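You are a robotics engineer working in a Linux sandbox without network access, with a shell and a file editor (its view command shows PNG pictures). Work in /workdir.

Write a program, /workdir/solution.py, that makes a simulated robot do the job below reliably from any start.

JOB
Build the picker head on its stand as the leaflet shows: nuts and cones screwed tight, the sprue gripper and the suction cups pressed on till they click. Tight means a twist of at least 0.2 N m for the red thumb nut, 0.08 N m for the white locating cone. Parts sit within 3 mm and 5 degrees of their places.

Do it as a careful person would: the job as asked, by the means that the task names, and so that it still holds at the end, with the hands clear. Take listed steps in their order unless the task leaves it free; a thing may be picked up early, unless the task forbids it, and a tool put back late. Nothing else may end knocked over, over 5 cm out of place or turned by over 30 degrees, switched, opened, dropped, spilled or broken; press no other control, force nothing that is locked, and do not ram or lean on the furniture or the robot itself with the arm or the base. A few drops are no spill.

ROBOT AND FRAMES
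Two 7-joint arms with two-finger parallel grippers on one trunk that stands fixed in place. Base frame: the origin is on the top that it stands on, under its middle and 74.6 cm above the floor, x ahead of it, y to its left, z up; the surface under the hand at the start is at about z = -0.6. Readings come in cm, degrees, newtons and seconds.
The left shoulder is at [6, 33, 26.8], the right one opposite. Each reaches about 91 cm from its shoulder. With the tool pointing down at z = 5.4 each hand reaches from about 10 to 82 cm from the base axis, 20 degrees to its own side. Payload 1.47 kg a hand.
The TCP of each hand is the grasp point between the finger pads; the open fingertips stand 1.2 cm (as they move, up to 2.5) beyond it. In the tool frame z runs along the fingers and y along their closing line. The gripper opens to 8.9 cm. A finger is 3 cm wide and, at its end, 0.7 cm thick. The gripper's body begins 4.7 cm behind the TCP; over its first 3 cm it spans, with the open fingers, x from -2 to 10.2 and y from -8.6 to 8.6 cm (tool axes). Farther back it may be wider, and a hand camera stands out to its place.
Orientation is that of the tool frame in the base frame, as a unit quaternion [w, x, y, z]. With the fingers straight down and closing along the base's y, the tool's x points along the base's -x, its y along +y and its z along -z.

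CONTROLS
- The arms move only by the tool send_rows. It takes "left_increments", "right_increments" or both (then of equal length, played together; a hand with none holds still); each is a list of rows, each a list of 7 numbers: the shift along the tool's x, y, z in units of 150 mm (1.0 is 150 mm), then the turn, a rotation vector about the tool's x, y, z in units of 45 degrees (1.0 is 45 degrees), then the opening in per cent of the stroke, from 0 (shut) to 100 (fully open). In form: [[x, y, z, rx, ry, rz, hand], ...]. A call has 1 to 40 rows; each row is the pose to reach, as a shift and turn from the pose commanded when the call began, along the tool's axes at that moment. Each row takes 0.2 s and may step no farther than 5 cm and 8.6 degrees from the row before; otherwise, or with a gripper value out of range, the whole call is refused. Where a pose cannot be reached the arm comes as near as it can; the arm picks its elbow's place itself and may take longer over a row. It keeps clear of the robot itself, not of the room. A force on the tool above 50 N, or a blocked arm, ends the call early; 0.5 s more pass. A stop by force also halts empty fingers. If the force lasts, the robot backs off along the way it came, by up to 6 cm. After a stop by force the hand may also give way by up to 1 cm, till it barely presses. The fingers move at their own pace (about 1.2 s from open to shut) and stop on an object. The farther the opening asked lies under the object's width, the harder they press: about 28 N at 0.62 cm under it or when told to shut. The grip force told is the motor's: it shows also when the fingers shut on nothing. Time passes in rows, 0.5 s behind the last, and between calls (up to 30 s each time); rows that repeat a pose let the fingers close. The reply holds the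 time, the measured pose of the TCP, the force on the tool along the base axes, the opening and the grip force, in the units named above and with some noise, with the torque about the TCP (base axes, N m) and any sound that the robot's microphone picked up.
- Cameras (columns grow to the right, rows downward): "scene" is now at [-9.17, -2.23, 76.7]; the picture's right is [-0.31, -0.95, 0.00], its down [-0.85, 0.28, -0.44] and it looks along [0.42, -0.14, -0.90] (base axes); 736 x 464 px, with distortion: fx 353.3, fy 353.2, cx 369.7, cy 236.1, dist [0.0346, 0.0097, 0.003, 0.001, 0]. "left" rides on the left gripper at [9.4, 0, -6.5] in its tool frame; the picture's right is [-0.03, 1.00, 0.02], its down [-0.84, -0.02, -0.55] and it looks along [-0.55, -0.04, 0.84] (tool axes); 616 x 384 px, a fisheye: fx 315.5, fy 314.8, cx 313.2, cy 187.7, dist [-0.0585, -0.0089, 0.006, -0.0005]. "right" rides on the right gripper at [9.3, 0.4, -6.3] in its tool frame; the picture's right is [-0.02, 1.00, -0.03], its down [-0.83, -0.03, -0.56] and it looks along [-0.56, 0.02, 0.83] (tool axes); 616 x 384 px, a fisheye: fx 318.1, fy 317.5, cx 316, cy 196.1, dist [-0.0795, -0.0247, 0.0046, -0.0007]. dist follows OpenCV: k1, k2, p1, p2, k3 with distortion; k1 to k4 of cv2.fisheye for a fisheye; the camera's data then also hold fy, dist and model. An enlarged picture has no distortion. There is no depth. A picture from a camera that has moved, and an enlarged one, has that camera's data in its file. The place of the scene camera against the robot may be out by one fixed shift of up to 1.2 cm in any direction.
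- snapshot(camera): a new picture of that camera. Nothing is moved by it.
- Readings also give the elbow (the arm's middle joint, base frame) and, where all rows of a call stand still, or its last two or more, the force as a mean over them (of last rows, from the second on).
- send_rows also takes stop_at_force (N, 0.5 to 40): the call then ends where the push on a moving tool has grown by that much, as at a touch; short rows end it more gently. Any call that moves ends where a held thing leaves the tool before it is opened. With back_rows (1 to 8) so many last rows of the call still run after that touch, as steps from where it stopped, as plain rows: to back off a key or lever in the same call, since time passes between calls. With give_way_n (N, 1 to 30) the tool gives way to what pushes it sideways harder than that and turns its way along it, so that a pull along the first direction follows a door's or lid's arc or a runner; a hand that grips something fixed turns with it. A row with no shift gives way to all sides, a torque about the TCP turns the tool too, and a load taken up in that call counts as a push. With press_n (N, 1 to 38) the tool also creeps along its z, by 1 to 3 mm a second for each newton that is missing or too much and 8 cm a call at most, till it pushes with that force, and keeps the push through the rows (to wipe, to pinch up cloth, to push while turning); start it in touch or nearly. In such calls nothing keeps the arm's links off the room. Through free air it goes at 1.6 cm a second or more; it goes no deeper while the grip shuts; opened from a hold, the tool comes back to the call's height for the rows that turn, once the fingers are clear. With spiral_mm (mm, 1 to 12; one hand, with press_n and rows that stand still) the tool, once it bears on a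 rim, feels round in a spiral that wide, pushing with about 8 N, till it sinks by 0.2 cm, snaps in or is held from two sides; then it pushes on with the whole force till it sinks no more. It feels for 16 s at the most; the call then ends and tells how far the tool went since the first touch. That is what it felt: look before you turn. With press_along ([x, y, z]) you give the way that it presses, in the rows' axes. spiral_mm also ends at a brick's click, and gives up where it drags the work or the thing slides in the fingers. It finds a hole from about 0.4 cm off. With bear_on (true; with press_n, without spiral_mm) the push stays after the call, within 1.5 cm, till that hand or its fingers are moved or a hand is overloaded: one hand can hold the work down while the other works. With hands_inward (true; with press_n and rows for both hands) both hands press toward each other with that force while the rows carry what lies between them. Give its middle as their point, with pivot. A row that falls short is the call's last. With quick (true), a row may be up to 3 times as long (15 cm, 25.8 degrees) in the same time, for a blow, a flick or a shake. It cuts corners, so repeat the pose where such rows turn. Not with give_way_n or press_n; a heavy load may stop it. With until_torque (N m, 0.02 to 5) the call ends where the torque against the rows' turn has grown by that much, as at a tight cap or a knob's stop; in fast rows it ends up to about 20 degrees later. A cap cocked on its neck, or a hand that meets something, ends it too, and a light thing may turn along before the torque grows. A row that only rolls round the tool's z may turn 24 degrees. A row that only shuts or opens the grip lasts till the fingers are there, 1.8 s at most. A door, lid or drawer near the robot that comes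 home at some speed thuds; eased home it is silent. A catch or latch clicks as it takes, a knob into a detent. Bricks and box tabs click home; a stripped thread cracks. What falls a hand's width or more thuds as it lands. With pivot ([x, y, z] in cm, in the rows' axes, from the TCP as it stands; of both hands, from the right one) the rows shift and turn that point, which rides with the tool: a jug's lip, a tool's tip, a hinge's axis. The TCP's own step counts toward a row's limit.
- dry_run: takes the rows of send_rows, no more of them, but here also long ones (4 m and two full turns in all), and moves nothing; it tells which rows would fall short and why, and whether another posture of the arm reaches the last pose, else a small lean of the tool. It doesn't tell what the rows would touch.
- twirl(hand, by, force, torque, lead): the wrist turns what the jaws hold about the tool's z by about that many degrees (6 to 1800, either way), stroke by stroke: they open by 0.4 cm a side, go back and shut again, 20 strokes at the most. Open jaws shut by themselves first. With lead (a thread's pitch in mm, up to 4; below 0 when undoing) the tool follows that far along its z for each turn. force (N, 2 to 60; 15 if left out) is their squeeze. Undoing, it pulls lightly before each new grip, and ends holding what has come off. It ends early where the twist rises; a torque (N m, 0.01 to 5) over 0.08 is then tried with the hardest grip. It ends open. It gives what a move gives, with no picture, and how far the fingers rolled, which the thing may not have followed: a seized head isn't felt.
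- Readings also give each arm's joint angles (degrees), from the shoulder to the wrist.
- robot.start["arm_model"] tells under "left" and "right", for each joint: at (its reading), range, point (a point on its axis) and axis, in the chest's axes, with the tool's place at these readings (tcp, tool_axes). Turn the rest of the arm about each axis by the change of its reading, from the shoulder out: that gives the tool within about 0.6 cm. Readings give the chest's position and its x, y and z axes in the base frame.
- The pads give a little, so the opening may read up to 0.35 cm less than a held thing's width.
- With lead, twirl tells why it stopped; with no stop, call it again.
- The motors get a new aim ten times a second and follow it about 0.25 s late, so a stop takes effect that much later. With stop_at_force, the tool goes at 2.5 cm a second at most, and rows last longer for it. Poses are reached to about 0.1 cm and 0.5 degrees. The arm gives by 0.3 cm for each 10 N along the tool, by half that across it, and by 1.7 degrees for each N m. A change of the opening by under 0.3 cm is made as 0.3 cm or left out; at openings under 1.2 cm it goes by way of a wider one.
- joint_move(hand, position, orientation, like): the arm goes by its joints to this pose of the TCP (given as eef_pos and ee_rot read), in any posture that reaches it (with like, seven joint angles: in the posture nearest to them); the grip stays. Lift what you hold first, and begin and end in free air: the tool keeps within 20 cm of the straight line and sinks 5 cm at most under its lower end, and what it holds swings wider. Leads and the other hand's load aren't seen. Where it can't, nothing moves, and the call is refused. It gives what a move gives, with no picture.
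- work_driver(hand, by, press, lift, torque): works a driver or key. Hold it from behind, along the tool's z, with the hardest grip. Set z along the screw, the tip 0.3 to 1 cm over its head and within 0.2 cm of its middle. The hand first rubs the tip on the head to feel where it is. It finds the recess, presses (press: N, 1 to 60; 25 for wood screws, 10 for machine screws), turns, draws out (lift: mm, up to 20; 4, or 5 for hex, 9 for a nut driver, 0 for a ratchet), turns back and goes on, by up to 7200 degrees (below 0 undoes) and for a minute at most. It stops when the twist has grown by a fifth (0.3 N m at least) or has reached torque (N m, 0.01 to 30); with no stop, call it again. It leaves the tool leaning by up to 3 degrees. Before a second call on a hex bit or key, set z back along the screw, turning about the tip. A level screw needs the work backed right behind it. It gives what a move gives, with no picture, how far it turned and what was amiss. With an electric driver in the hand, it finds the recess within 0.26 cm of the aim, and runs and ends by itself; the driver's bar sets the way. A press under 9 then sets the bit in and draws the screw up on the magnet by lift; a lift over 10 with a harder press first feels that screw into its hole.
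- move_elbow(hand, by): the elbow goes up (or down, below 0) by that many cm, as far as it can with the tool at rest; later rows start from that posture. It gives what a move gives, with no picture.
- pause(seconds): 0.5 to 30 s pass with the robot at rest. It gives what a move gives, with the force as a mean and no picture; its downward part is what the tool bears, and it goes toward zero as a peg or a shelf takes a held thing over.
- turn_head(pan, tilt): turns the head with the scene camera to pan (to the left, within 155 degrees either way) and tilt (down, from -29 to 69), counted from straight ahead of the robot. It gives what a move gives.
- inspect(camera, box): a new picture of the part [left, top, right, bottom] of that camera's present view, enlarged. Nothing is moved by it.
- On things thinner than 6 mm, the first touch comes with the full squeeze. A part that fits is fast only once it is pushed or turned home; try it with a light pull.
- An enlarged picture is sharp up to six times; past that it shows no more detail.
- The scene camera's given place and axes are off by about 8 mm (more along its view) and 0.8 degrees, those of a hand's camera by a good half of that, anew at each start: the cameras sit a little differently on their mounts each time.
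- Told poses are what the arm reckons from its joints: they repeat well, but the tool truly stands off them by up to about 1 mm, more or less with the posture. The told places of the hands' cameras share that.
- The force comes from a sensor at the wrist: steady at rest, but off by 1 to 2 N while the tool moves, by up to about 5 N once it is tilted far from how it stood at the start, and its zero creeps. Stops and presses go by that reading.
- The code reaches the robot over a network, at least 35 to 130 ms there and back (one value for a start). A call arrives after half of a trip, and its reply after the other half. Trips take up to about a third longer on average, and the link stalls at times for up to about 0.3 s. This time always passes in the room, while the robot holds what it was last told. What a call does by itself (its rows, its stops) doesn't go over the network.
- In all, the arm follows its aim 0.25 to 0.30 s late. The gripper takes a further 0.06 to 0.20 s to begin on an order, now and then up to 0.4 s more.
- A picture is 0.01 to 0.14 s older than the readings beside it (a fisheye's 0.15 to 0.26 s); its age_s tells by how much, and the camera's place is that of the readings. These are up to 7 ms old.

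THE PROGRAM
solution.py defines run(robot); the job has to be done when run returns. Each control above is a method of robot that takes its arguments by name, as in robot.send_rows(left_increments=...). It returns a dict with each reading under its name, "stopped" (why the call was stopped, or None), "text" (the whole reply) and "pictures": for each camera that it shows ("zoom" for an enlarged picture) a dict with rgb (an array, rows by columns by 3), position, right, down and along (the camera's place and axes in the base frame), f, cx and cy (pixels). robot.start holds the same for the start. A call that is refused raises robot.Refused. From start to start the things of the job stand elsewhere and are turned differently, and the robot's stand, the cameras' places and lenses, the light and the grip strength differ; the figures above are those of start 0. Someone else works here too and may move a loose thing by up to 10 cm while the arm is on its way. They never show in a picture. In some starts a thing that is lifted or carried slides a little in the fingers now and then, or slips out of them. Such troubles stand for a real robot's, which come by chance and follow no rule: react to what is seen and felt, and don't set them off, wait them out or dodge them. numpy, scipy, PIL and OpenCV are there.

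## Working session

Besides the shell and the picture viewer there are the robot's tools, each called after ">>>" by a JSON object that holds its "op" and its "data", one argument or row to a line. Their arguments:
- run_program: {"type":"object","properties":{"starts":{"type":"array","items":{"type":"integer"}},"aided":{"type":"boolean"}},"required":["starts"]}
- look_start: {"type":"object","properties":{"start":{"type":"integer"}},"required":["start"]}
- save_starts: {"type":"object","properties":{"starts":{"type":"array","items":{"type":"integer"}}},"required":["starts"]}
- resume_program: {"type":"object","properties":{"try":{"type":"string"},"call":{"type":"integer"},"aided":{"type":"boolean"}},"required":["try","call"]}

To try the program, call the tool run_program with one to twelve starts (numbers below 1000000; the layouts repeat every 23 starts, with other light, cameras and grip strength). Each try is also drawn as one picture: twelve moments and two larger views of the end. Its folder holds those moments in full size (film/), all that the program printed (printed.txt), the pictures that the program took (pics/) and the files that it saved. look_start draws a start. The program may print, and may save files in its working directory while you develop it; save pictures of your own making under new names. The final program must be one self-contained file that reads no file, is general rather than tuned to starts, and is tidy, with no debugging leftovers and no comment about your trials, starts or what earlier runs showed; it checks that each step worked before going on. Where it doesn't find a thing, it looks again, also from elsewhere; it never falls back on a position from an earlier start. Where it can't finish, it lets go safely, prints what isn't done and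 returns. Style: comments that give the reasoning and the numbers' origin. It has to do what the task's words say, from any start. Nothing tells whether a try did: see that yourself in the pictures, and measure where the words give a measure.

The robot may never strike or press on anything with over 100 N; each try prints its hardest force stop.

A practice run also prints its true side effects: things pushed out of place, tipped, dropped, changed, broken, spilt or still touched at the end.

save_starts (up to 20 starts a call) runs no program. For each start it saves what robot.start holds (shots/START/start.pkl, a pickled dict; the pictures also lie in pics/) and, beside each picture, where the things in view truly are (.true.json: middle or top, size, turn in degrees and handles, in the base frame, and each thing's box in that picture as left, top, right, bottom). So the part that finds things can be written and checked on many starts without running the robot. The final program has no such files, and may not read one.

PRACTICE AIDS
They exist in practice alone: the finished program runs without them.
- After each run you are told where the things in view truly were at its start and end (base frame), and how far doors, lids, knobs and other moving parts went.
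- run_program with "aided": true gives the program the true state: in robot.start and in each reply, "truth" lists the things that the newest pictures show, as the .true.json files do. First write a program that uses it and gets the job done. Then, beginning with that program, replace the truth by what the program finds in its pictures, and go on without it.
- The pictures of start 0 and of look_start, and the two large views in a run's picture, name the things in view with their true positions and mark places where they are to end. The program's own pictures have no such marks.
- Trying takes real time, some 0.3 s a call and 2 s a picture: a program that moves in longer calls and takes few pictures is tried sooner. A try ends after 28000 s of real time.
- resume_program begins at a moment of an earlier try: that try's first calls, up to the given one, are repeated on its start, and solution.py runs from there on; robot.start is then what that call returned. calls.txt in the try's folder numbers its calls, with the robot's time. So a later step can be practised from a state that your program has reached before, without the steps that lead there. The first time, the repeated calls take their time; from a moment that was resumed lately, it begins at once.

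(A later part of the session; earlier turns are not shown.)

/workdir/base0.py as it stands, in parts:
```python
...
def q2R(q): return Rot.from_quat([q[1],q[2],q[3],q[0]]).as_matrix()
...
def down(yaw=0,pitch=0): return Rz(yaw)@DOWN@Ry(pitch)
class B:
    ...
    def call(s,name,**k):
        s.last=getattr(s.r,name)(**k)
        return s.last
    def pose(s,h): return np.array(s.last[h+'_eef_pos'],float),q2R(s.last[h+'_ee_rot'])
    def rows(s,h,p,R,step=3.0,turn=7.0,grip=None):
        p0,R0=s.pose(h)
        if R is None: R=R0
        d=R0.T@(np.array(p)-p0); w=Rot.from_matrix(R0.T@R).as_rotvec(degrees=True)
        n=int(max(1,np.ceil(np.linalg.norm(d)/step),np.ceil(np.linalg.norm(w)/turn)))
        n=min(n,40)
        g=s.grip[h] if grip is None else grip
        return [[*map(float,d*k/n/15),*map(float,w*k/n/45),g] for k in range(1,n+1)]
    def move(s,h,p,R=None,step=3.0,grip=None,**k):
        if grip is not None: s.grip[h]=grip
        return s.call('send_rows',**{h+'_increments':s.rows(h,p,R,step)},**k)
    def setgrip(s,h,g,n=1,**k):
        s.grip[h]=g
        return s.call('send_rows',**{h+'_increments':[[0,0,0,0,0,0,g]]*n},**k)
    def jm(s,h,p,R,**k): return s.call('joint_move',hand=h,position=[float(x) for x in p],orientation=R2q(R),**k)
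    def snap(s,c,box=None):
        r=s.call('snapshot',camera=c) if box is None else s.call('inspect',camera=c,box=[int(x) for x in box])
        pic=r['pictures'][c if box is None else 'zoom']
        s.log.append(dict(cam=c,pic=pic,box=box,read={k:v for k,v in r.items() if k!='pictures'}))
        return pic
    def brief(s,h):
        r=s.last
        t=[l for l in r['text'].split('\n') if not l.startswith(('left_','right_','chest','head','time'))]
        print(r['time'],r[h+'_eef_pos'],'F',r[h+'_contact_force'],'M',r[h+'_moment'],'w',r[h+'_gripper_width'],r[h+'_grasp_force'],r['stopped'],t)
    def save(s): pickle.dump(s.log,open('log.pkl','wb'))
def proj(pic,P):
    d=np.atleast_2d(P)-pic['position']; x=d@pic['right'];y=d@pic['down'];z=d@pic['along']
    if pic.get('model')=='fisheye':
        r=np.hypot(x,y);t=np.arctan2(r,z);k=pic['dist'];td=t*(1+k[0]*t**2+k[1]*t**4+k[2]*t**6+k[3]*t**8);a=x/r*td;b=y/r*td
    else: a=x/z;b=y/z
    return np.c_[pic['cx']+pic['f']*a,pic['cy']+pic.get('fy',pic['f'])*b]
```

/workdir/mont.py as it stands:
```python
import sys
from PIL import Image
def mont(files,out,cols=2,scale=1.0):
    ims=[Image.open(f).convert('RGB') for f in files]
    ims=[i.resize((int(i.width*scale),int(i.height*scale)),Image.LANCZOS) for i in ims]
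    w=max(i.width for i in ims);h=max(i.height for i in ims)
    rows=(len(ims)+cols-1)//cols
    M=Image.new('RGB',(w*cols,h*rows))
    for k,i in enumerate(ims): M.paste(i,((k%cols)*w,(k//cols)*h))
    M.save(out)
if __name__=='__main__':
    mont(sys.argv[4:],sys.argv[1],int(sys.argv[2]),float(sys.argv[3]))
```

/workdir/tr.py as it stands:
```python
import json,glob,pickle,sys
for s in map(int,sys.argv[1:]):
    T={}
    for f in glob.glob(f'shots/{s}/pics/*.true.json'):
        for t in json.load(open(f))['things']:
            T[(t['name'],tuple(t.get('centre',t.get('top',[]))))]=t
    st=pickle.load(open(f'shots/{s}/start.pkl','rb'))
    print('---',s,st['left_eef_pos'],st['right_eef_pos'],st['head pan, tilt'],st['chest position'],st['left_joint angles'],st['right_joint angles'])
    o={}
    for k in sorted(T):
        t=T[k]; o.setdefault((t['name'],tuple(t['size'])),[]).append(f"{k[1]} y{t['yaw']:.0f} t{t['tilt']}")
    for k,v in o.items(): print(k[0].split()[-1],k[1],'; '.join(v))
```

View /workdir/tmp/a.png

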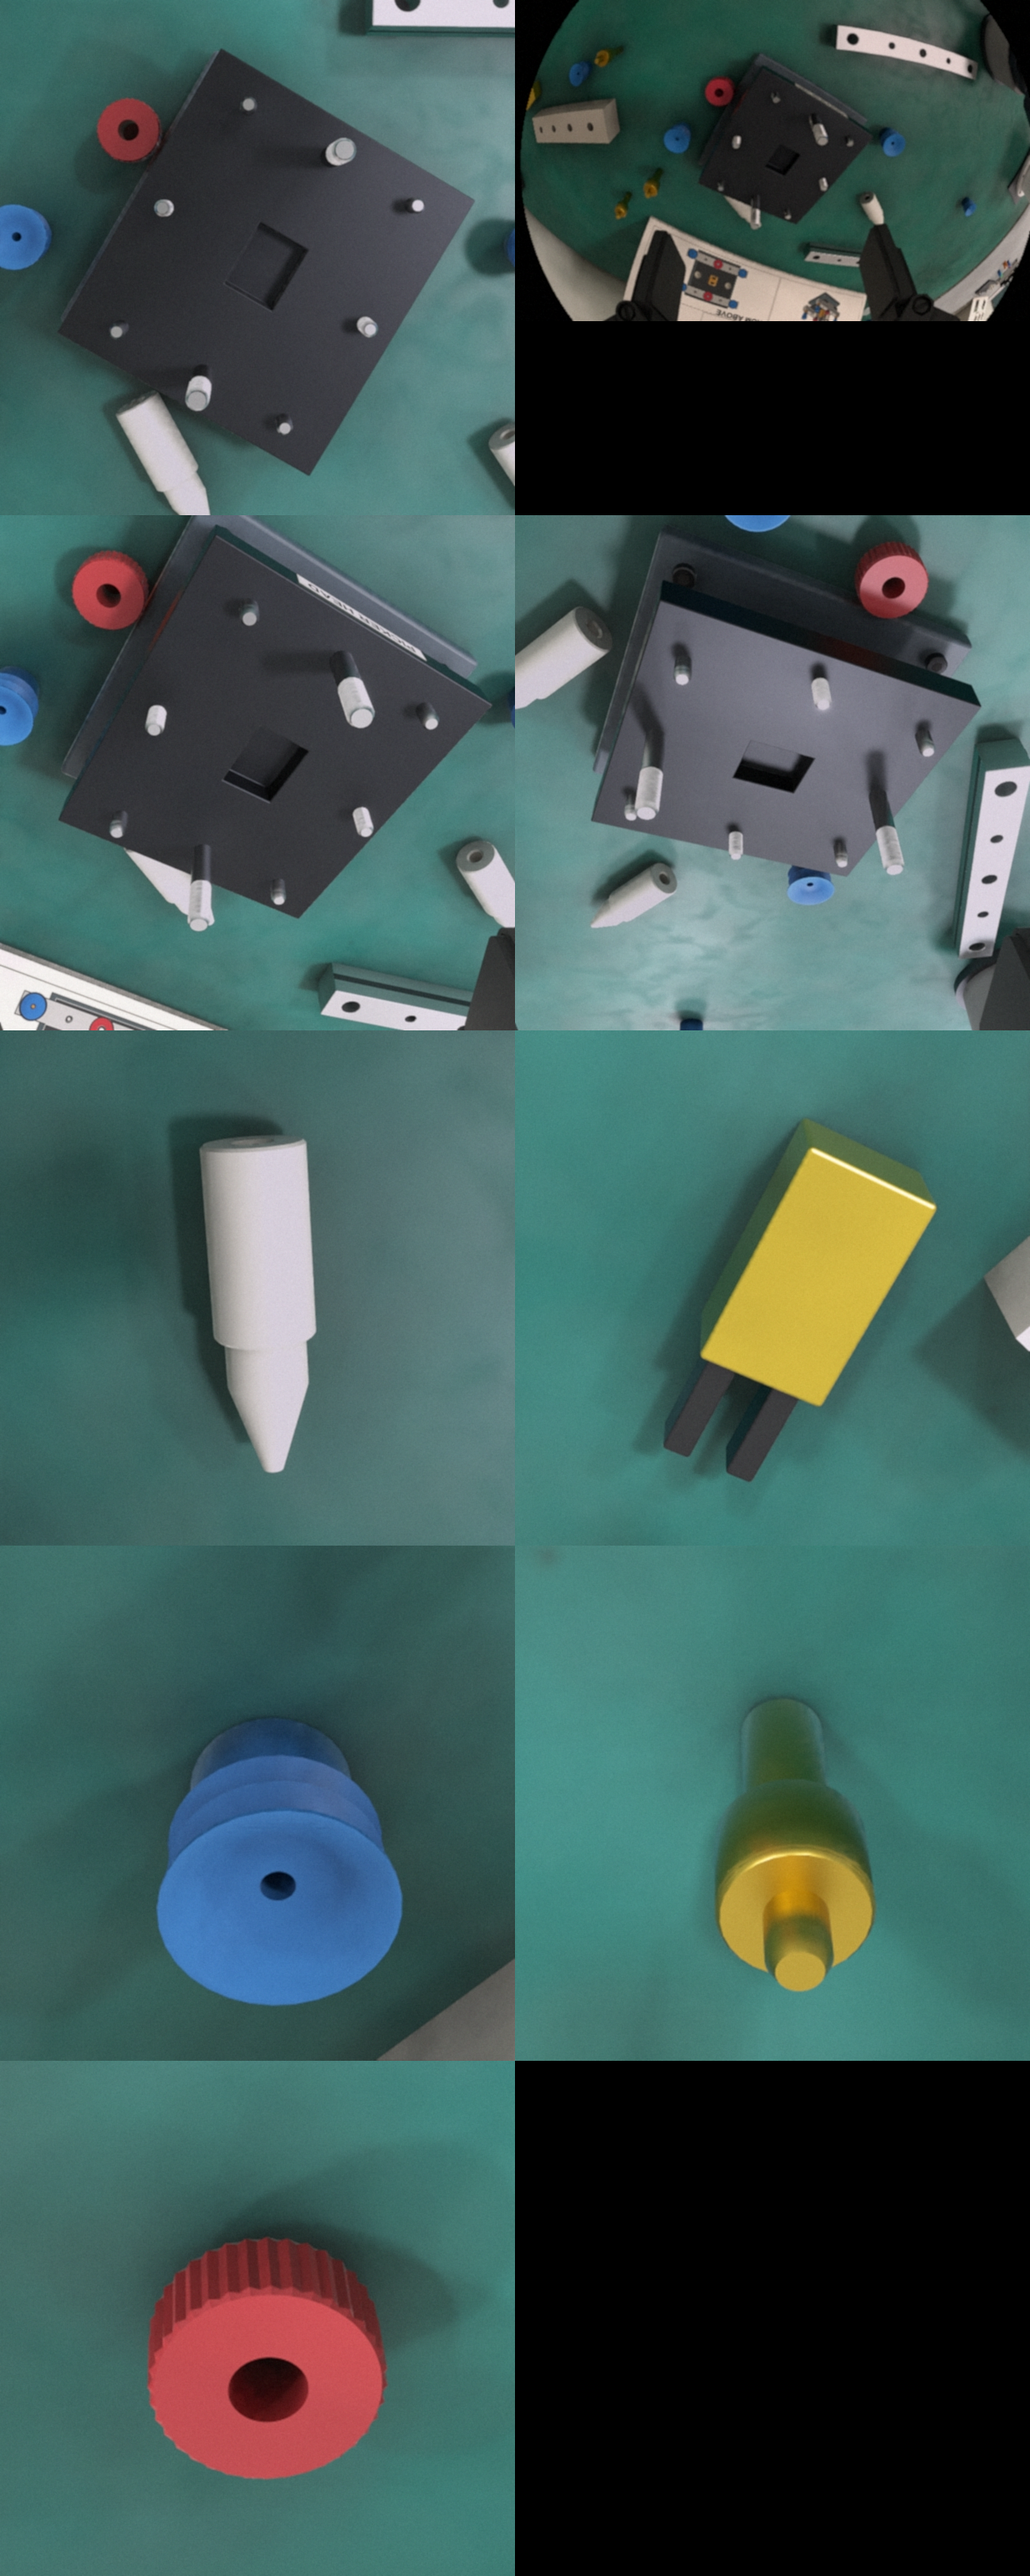

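```bash
cd /workdir; mkdir -p src
cat > kin0.py <<'E'
def turn(axis,deg):
    x,y,z=axis; a=np.radians(deg); K=np.array([[0,-z,y],[z,0,-x],[-y,x,0]])
    return np.eye(3)+np.sin(a)*K+(1-np.cos(a))*K@K
class Kin:
    def __init__(s,start,h):
        m=start['arm_model'][h]; c=np.array(start['chest position'])
        s.at=np.array(m['at']); s.rng=np.array(m['range']); s.pt=np.array(m['point'])+c
        s.ax=np.array(m['axis']); s.ax/=np.linalg.norm(s.ax,axis=1)[:,None]
        s.tcp=np.array(m['tcp'])+c; s.R=np.array(m['tool_axes']).T; s.sg=np.sign(s.ax[0,2])
    def fk(s,q):
        R=np.eye(3);t=np.zeros(3);P=[];A=[]
        for i in range(7):
            P.append(R@s.pt[i]+t);A.append(R@s.ax[i])
            R=R@turn(s.ax[i],q[i]-s.at[i]); t=P[-1]-R@s.pt[i]
        return R@s.tcp+t,R@s.R,np.array(P),np.array(A)
    def ik(s,p,R):
        w=np.array(p)-R[:,2]*24.7-s.pt[0]; az=np.degrees(np.arctan2(w[1],w[0]))
        q=np.array([s.sg*az,0,0,130,0,50,0.])
        R0=s.fk(q)[1]; M=R0.T@R; q[6]=s.sg*np.degrees(np.arctan2(M[1,0]-M[0,1],M[0,0]+M[1,1]))
        for it in range(40):
            t,R0,P,A=s.fk(q); e=np.r_[p-t,20*Rot.from_matrix(R@R0.T).as_rotvec()]
            if np.linalg.norm(e)<.02: break
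            J=np.r_[np.cross(A,t-P).T,20*A.T]; J[:,2]=0
            d=np.degrees(J.T@np.linalg.solve(J@J.T+.5*np.eye(6),e)); q+=d*min(1,25/abs(d).max())
        else: return None
        q[6]=(q[6]+180)%360-180
        return q
E
cat base0.py kin0.py > solution.py; sed -i "s/s.last=getattr(s.r,name)(\*\*k)/r=getattr(s.r,name)(**k); s.last={**s.last,**r}/" base0.py solution.py; cat >> solution.py <<'E'
def run(robot):
    b=B(robot); K={h:Kin(robot.start,h) for h in ('left','right')}
    t0=time.time()
    cam=np.array([9.3,.2,-6.4]); al=np.array([-.56,.0,.83])
    def go(h,p,R):
        q=K[h].ik(np.array(p,float),R)
        if q is None: print('noik',p); return False
        try: r=b.jm(h,p,R,like=[float(x) for x in q])
        except robot.Refused as e: print('ref',q.round(),e); return False
        print(h,q.round(),r[h+'_joint angles'],r['time']); return True
    def look(h,P,yaw,pitch,d,rad):
        R=down(yaw,pitch); p=np.array(P)-R@(cam+al*d)
        if go(h,p,R): zoom(h,P,rad)
    def zoom(h,P,rad):
        s=robot.start; pic=dict(s['pictures'][h]); p0=np.array(s[h+'_eef_pos']);R0=q2R(s[h+'_ee_rot']); p,R=b.pose(h)
        Q=R0@R.T@(np.array(P)-p)+p0; u=proj(pic,Q)[0]; w=rad/np.linalg.norm(Q-pic['position'])*317
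        z=b.snap(h,[max(0,u[0]-w),max(0,u[1]-w),min(616,u[0]+w),min(384,u[1]+w)]); b.log[-1]['P']=P
    go('left',[10,68,30],down(90))
    S=[28,-19,6]
    for yaw,pitch,d in ((30,30,26),(30,0,24),(120,0,24),(-60,0,24),(190,15,26),(-100,35,26),(100,-25,26)): look('right',S,yaw,pitch,d,9)
    for P,rad,views in (([37.3,-56.9,.4],4.5,((-20,30,20),(-100,0,20),(60,0,20))),([29.4,-42.8,.6],2.2,((-20,-25,22),(-110,0,18),(60,20,18))),
        ([25.2,-52.1,1.7],3,((-110,-25,22),(-10,0,18),(90,-10,20))),([25.7,-26.3,.2],2.2,((90,-15,24),(0,10,22),(150,20,22)))):
        for v in views: look('right',P,*v,rad)
    go('right',[10,-68,30],down(-90))
    for yaw,pitch,d in ((-60,30,26),(-60,0,24),(30,0,24),(100,0,24),(-150,15,26)): look('left',S,yaw,pitch,d,9)
    for P,rad,views in (([31,-2.9,.4],4.5,((-30,30,20),(-100,-10,20),(150,0,20))),([39.9,1.8,.4],10,((0,30,24),(10,-20,26),(-90,0,24),(90,10,24)))):
        for v in views: look('left',P,*v,rad)
    # gripper portraits: right hand hangs, left looks level
    go('left',[25,30,30],down(0))
    go('right',[25,-15,30],down(90))
    G=[25,-15,35]
    look('left',G,-90,-56,36,12)
    for g in (50,25,0):
        b.setgrip('right',g); b.brief('right'); zoom('left',G,12)
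    go('right',[25,-15,30],down(0)); zoom('left',[21,-15,38],14); b.snap('left'); b.snap('right')
    r=b.move('right',[25,-15,28],grip=25); print(r['text'],r['pictures'].keys(),time.time()-t0); b.snap('right')
    r=robot.dry_run(right_increments=b.rows('right',[12,-25,4],None)); print(r)
    b.save()
E
```

```text
(no output)
```

>>> {"op": "run_program", "data": {
  "starts": [0],
  "aided": true
}}

```text
start 0: the program ran to its end; ended at 159 s after 76 calls; force stops 0; side effects: none; picture: runs/004_start0/film.png
truly, at the start (base frame, cm): aluminium rail middle [12.2, -12.2, 0.4], turned -62.0 degrees; aluminium rail middle [39.9, 1.8, 0.4], turned 99.0 degrees; brass cup stem middle [44.2, -32.7, 1.7], turned 104.0 degrees; brass cup stem middle [25.2, -52.1, 1.7], turned -31.0 degrees; brass cup stem middle [26.0, -38.4, 1.7], turned 128.0 degrees; brass cup stem middle [38.0, -29.2, 1.7], turned 24.0 degrees; red thumb nut middle [25.7, -26.3, 0.2], turned 30.0 degrees; white locating cone middle [37.6, -18.0, 0.4], turned 56.0 degrees; red thumb nut middle [16.0, -46.4, 0.2], turned 168.0 degrees; white locating cone middle [31.0, -2.9, 0.4], turned 62.0 degrees; blue suction cup middle [22.6, 14.0, 0.6], turned 105.0 degrees; blue suction cup middle [31.7, -28.3, 0.6], turned 29.0 degrees; blue suction cup middle [21.8, -8.9, 0.6], turned -5.0 degrees; blue suction cup middle [29.4, -42.8, 0.6], turned -91.0 degrees; sprue gripper middle [37.3, -56.9, 0.4], turned -48.0 degrees; leaflet middle [58.9, -7.8, 13.4], turned -96.0 degrees
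truly, at the end (base frame, cm): aluminium rail middle [12.2, -12.2, 0.4], turned -62.0 degrees; aluminium rail middle [39.9, 1.8, 0.4], turned 99.0 degrees; brass cup stem middle [44.2, -32.7, 1.7], turned 104.0 degrees; brass cup stem middle [25.2, -52.1, 1.7], turned -31.0 degrees; brass cup stem middle [26.0, -38.4, 1.7], turned 128.0 degrees; brass cup stem middle [38.0, -29.2, 1.7], turned 24.0 degrees; red thumb nut middle [25.7, -26.3, 0.2], turned 30.0 degrees; white locating cone middle [37.6, -18.0, 0.4], turned 56.0 degrees; red thumb nut middle [16.0, -46.4, 0.2], turned 168.0 degrees; white locating cone middle [31.0, -2.9, 0.4], turned 62.0 degrees; blue suction cup middle [22.6, 14.0, 0.6], turned 105.0 degrees; blue suction cup middle [31.7, -28.3, 0.6], turned 29.0 degrees; blue suction cup middle [21.8, -8.9, 0.6], turned -5.0 degrees; blue suction cup middle [29.4, -42.8, 0.6], turned -91.0 degrees; sprue gripper middle [37.3, -56.9, 0.4], turned -48.0 degrees; leaflet middle [58.9, -7.8, 13.4], turned -96.0 degrees
, 4 at its end (1 is at the shoulder); short by 1.5 cm and 0.0 degrees; no clear posture reaches the last pose from here)', 'right hand would fall short': 'row 8, 9, 10 (row 8: joint 2, 4 at its end (1 is at the shoulder); short by 1.5 cm and 0.0 degrees; no clear posture reaches the last pose from here)', 'truth': [{'name': 'aluminium rail', 'centre': [12.2, -12.2, 0.4], 'size': [17.7, 2.2, 2.0], 'yaw': -62.0, 'tilt': 0, 'foot_top_z': [-0.6, 1.4]}, {'name': 'aluminium rail', 'centre': [39.9, 1.8, 0.4], 'size': [17.7, 2.2, 2.0], 'yaw': 99.0, 'tilt': 0, 'foot_top_z': [-0.6, 1.4]}, {'name': 'brass cup stem', 'centre': [44.2, -32.7, 1.7], 'size': [1.7, 1.7, 4.7], 'yaw': 104.0, 'tilt': 0, 'foot_top_z': [-0.6, 4.1]}, {'name': 'brass cup stem',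 'centre': [25.2, -52.1, 1.7], 'size': [1.7, 1.7, 4.7], 'yaw': -31.0, 'tilt': 0, 'foot_top_z': [-0.6, 4.1]}, {'name': 'brass cup stem', 'centre': [26.0, -38.4, 1.7], 'size': [1.7, 1.7, 4.7], 'yaw': 128.0, 'tilt': 0, 'foot_top_z': [-0.6, 4.1]}, {'name': 'brass cup stem', 'centre': [38.0, -29.2, 1.7], 'size': [1.7, 1.7, 4.7], 'yaw': 24.0, 'tilt': 0, 'foot_top_z': [-0.6, 4.1]}, {'name': 'red thumb nut', 'centre': [25.7, -26.3, 0.2], 'size': [2.6, 2.5, 1.6], 'yaw': 30.0, 'tilt': 0, 'foot_top_z': [-0.6, 1.0]}, {'name': 'white locating cone', 'centre': [37.6, -18.0, 0.4], 'size': [2.0, 2.0, 6.6], 'yaw': 56.0, 'tilt': 90, 'foot_top_z': [-0.6, 1.4]}, {'name': 'red thumb nut', 'centre': [16.0, -46.4, 0.2], 'size': [2.6, 2.5, 1.6], 'yaw': 168.0, 'tilt': 0, 'foot_top_z': [-0.6, 1.0]}, {'name': 'white locating cone', 'centre': [31.0, -2.9, 0.4], 'size': [2.0, 2.0, 6.6], 'yaw': 62.0, 'tilt': 90, 'foot_top_z': [-0.6, 1.4]}, {'name': 'blue suction cup', 'centre': [22.6, 14.0, 0.6], 'size': [2.6, 2.6, 2.5], 'yaw': 105.0, 'tilt': 0, 'foot_top_z': [-0.6, 1.8]}, {'name': 'blue suction cup', 'centre': [31.7, -28.3, 0.6], 'size': [2.6, 2.6, 2.5], 'yaw': 29.0, 'tilt': 0, 'foot_top_z': [-0.6, 1.8]}, {'name': 'blue suction cup', 'centre': [21.8, -8.9, 0.6], 'size': [2.6, 2.6, 2.5], 'yaw': -5.0, 'tilt': 0, 'foot_top_z': [-0.6, 1.8]}, {'name': 'blue suction cup', 'centre': [29.4, -42.8, 0.6], 'size': [2.6, 2.6, 2.5], 'yaw': -91.0, 'tilt': 0, 'foot_top_z': [-0.6, 1.8]}, {'name': 'sprue gripper', 'centre': [37.3, -56.9, 0.4], 'size': [2.0, 2.6, 7.0], 'yaw': -48.0, 'tilt': 90, 'foot_top_z': [-0.6, 1.4]}, {'name': 'leaflet', 'centre': [58.9, -7.8, 13.4], 'size': [44.5, 20.4, 28.1], 'yaw': -96.0, 'tilt': 0, 'foot_top_z': [-0.6, 27.4]}], 'pictures': {}}
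```

```bash
cd /workdir; cut -c1-260 runs/004_start0/printed.txt | grep -v '^left_\|^right_\|^chest' | tr -s ' ' | sed -n '1,9p;20,50p'; python3 - <<'E'
import pickle,numpy as np,cv2
L=pickle.load(open('runs/004_start0/log.pkl','rb'))
print(len(L))
def tile(idx,sz,cols,out):
    ims=[]
    for i in idx:
        im=L[i]['pic']['rgb'][:,:,::-1]; c=np.zeros((616,616,3),np.uint8); c[:im.shape[0],:im.shape[1]]=im; c=cv2.resize(c,(sz,sz),interpolation=cv2.INTER_AREA); cv2.putText(c,str(i),(5,20),0,.7,(0,255,255),2); ims.append(c)
    while len(ims)%cols: ims.append(ims[0]*0)
    cv2.imwrite(out,np.vstack([np.hstack(ims[i:i+cols]) for i in range(0,len(ims),cols)]))
tile(range(len(L)-8),250,7,'tmp/a.png'); tile(range(len(L)-8,len(L)),440,4,'tmp/b.png')
print({k:v for k,v in L[1]['pic'].items() if k!='rgb'},L[1]['box'],L[1]['read']['right_ee_rot'])
E
```

```text
left [ -83. -25. 0. 129. -0. 76. -173.] [-79.1, -24.8, -3.7, 129.0, -1.4, 75.9, -172.0] 3.0
right [ 31. -8. 0. 127. 1. 91. -179.] [58.1, -9.0, -25.6, 126.7, -2.0, 91.4, -175.9] 9.1
right [ 32. -54. 0. 163. -0. 70. -178.] [36.9, -53.9, -3.9, 163.4, -3.4, 70.5, -174.0] 10.9
right [ 23. -41. 0. 157. -0. 64. 83.] [21.6, -41.1, 1.6, 157.2, 1.2, 64.0, 82.1] 16.8
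right [ 41. -41. 0. 157. -0. 64. -79.] [41.8, -41.2, -0.1, 157.3, -0.3, 63.9, -78.3] 20.9
right [ 37. -55. 0. 164. -8. 58. 30.] [36.1, -54.7, 0.6, 163.8, -7.1, 57.5, 29.9] 24.0
right [ -10. -62. 0. 169. 36. 76. -100.] [-8.4, -62.3, -0.9, 169.5, 35.6, 75.2, -98.9] 27.4
right [-13. -37. 0. 159. 24. 70. 56.] [-13.4, -37.1, 0.0, 159.2, 24.3, 70.2, 56.0] 31.4
right [-33. 24. 0. 106. -6. 80. 170.] [-30.4, 24.4, -2.7, 105.5, -5.5, 79.5, 169.3] 34.6
right [ 41. -70. 0. 183. -22. 61. 81.] [61.7, -72.1, -24.9, 181.0, -46.2, 73.4, 98.7] 81.3
right [ -83. -25. 0. 129. -0. 76. -173.] [-79.1, -24.9, -3.7, 129.1, -1.5, 75.6, -171.9] 87.6
noik [ 29.34414811 -21.72813281 21.77626563]
left [ 68. 12. 0. 108. -0. 60. -172.] [65.3, 12.1, 2.7, 107.4, -0.6, 60.7, -171.8] 91.4
ref [ 71. 21. 0. 95. -0. 64. -79.] it found no way there; nothing moved
left [ 68. 28. 0. 85. -0. 67. -12.] [68.8, 27.9, -1.4, 84.8, 0.8, 67.3, -12.6] 95.5
left [ 72. 20. 0. 93. -16. 71. 107.] [72.8, 20.2, -1.4, 92.6, -14.9, 71.0, 106.9] 98.9
left [ 49. 31. 0. 95. 9. 83. -165.] [46.0, 31.1, 3.4, 95.1, 8.0, 82.4, -163.4] 105.1
left [ 49. -2. 0. 145. 15. 32. 117.] [52.9, -2.7, -3.3, 145.3, 14.2, 31.6, 117.8] 111.5
left [ 54. 7. 0. 130. -0. 43. 24.] [51.4, 7.4, 2.5, 129.8, -0.5, 43.1, 24.3] 114.3
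left [ 33. 28. 0. 93. 16. 85. -152.] [30.0, 28.1, 3.1, 93.4, 14.6, 84.3, -151.7] 118.7
left [ 61. -6. 0. 144. -31. 40. -85.] [53.3, -6.2, 8.0, 144.2, -29.8, 39.1, -85.7] 120.9
left [ 39. -0. 0. 133. -0. 47. 129.] [33.3, -0.2, 5.5, 132.9, -0.3, 47.3, 129.0] 126.1
left [ 42. 3. 0. 130. 11. 41. -57.] [30.3, 3.0, 11.3, 130.4, 10.5, 40.5, -56.0] 130.7
left [ 9. -59. 0. 148. -0. 91. -171.] [9.1, -59.2, -0.2, 148.1, 0.0, 91.0, -171.1] 133.9
right [ 43. -44. 0. 141. -0. 82. 133.] [40.0, -43.6, 2.6, 141.4, 1.5, 82.3, 131.4] 140.7
left [ 9. -61. 0. 152. 56. 82. 94.] [7.8, -61.2, 0.4, 152.6, 56.4, 82.5, 93.3] 146.6
148.2 [25.01, -15.0, 29.99] F [0.4, -0.1, -0.2] M [0.01, 0.05, 0.0] w 4.41 0.0 None ["right joints allow a turn about the tool's z of: [90.0, -360.0]"]
149.8 [25.01, -15.0, 29.99] F [0.3, 0.2, -0.4] M [-0.03, 0.03, 0.01] w 2.21 0.0 None ["right joints allow a turn about the tool's z of: [90.0, -360.0]"]
151.1 [25.01, -15.0, 29.98] F [0.0, -0.2, -0.3] M [0.03, -0.01, 0.01] w 0.0 21.9 None ["right joints allow a turn about the tool's z of: [90.0, -360.0]"]
right [ 43. -44. 0. 141. -0. 82. -137.] [44.8, -43.7, -1.1, 141.5, -0.5, 82.1, -135.7] 157.3
time: 159.0
right joints allow a turn about the tool's z of: [320.0, -130.0]
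head pan, tilt: [-18.1, 63.9] dict_keys([]) 99.94567251205444
{'stopped': None, 'text': 'right hand would fall short: row 8, 9, 10 (row 8: joint 2, 4 at its end (1 is at the shoulder); short by 1.5 cm and 0.0 degrees; no clear posture reaches the last pose from here)', 'right hand would fall short': 'row 8, 9, 10 (row 8:
36
{'position': array([ 16.15, -25.42,  25.81]), 'right': array([-0.4827,  0.8754,  0.0285]), 'down': array([0.732 , 0.3854, 0.5617]), 'along': array([ 0.4807,  0.292 , -0.8268]), 'f': 708.3, 'cx': 334.2, 'cy': 306.5, 'age_s': 0.223} [np.float64(188.55353447936986), np.float64(77.73182439797822), np.float64(426.91456520077566), np.float64(316.092855119384)] [0.001, -0.257, 0.966, -0.001]
```

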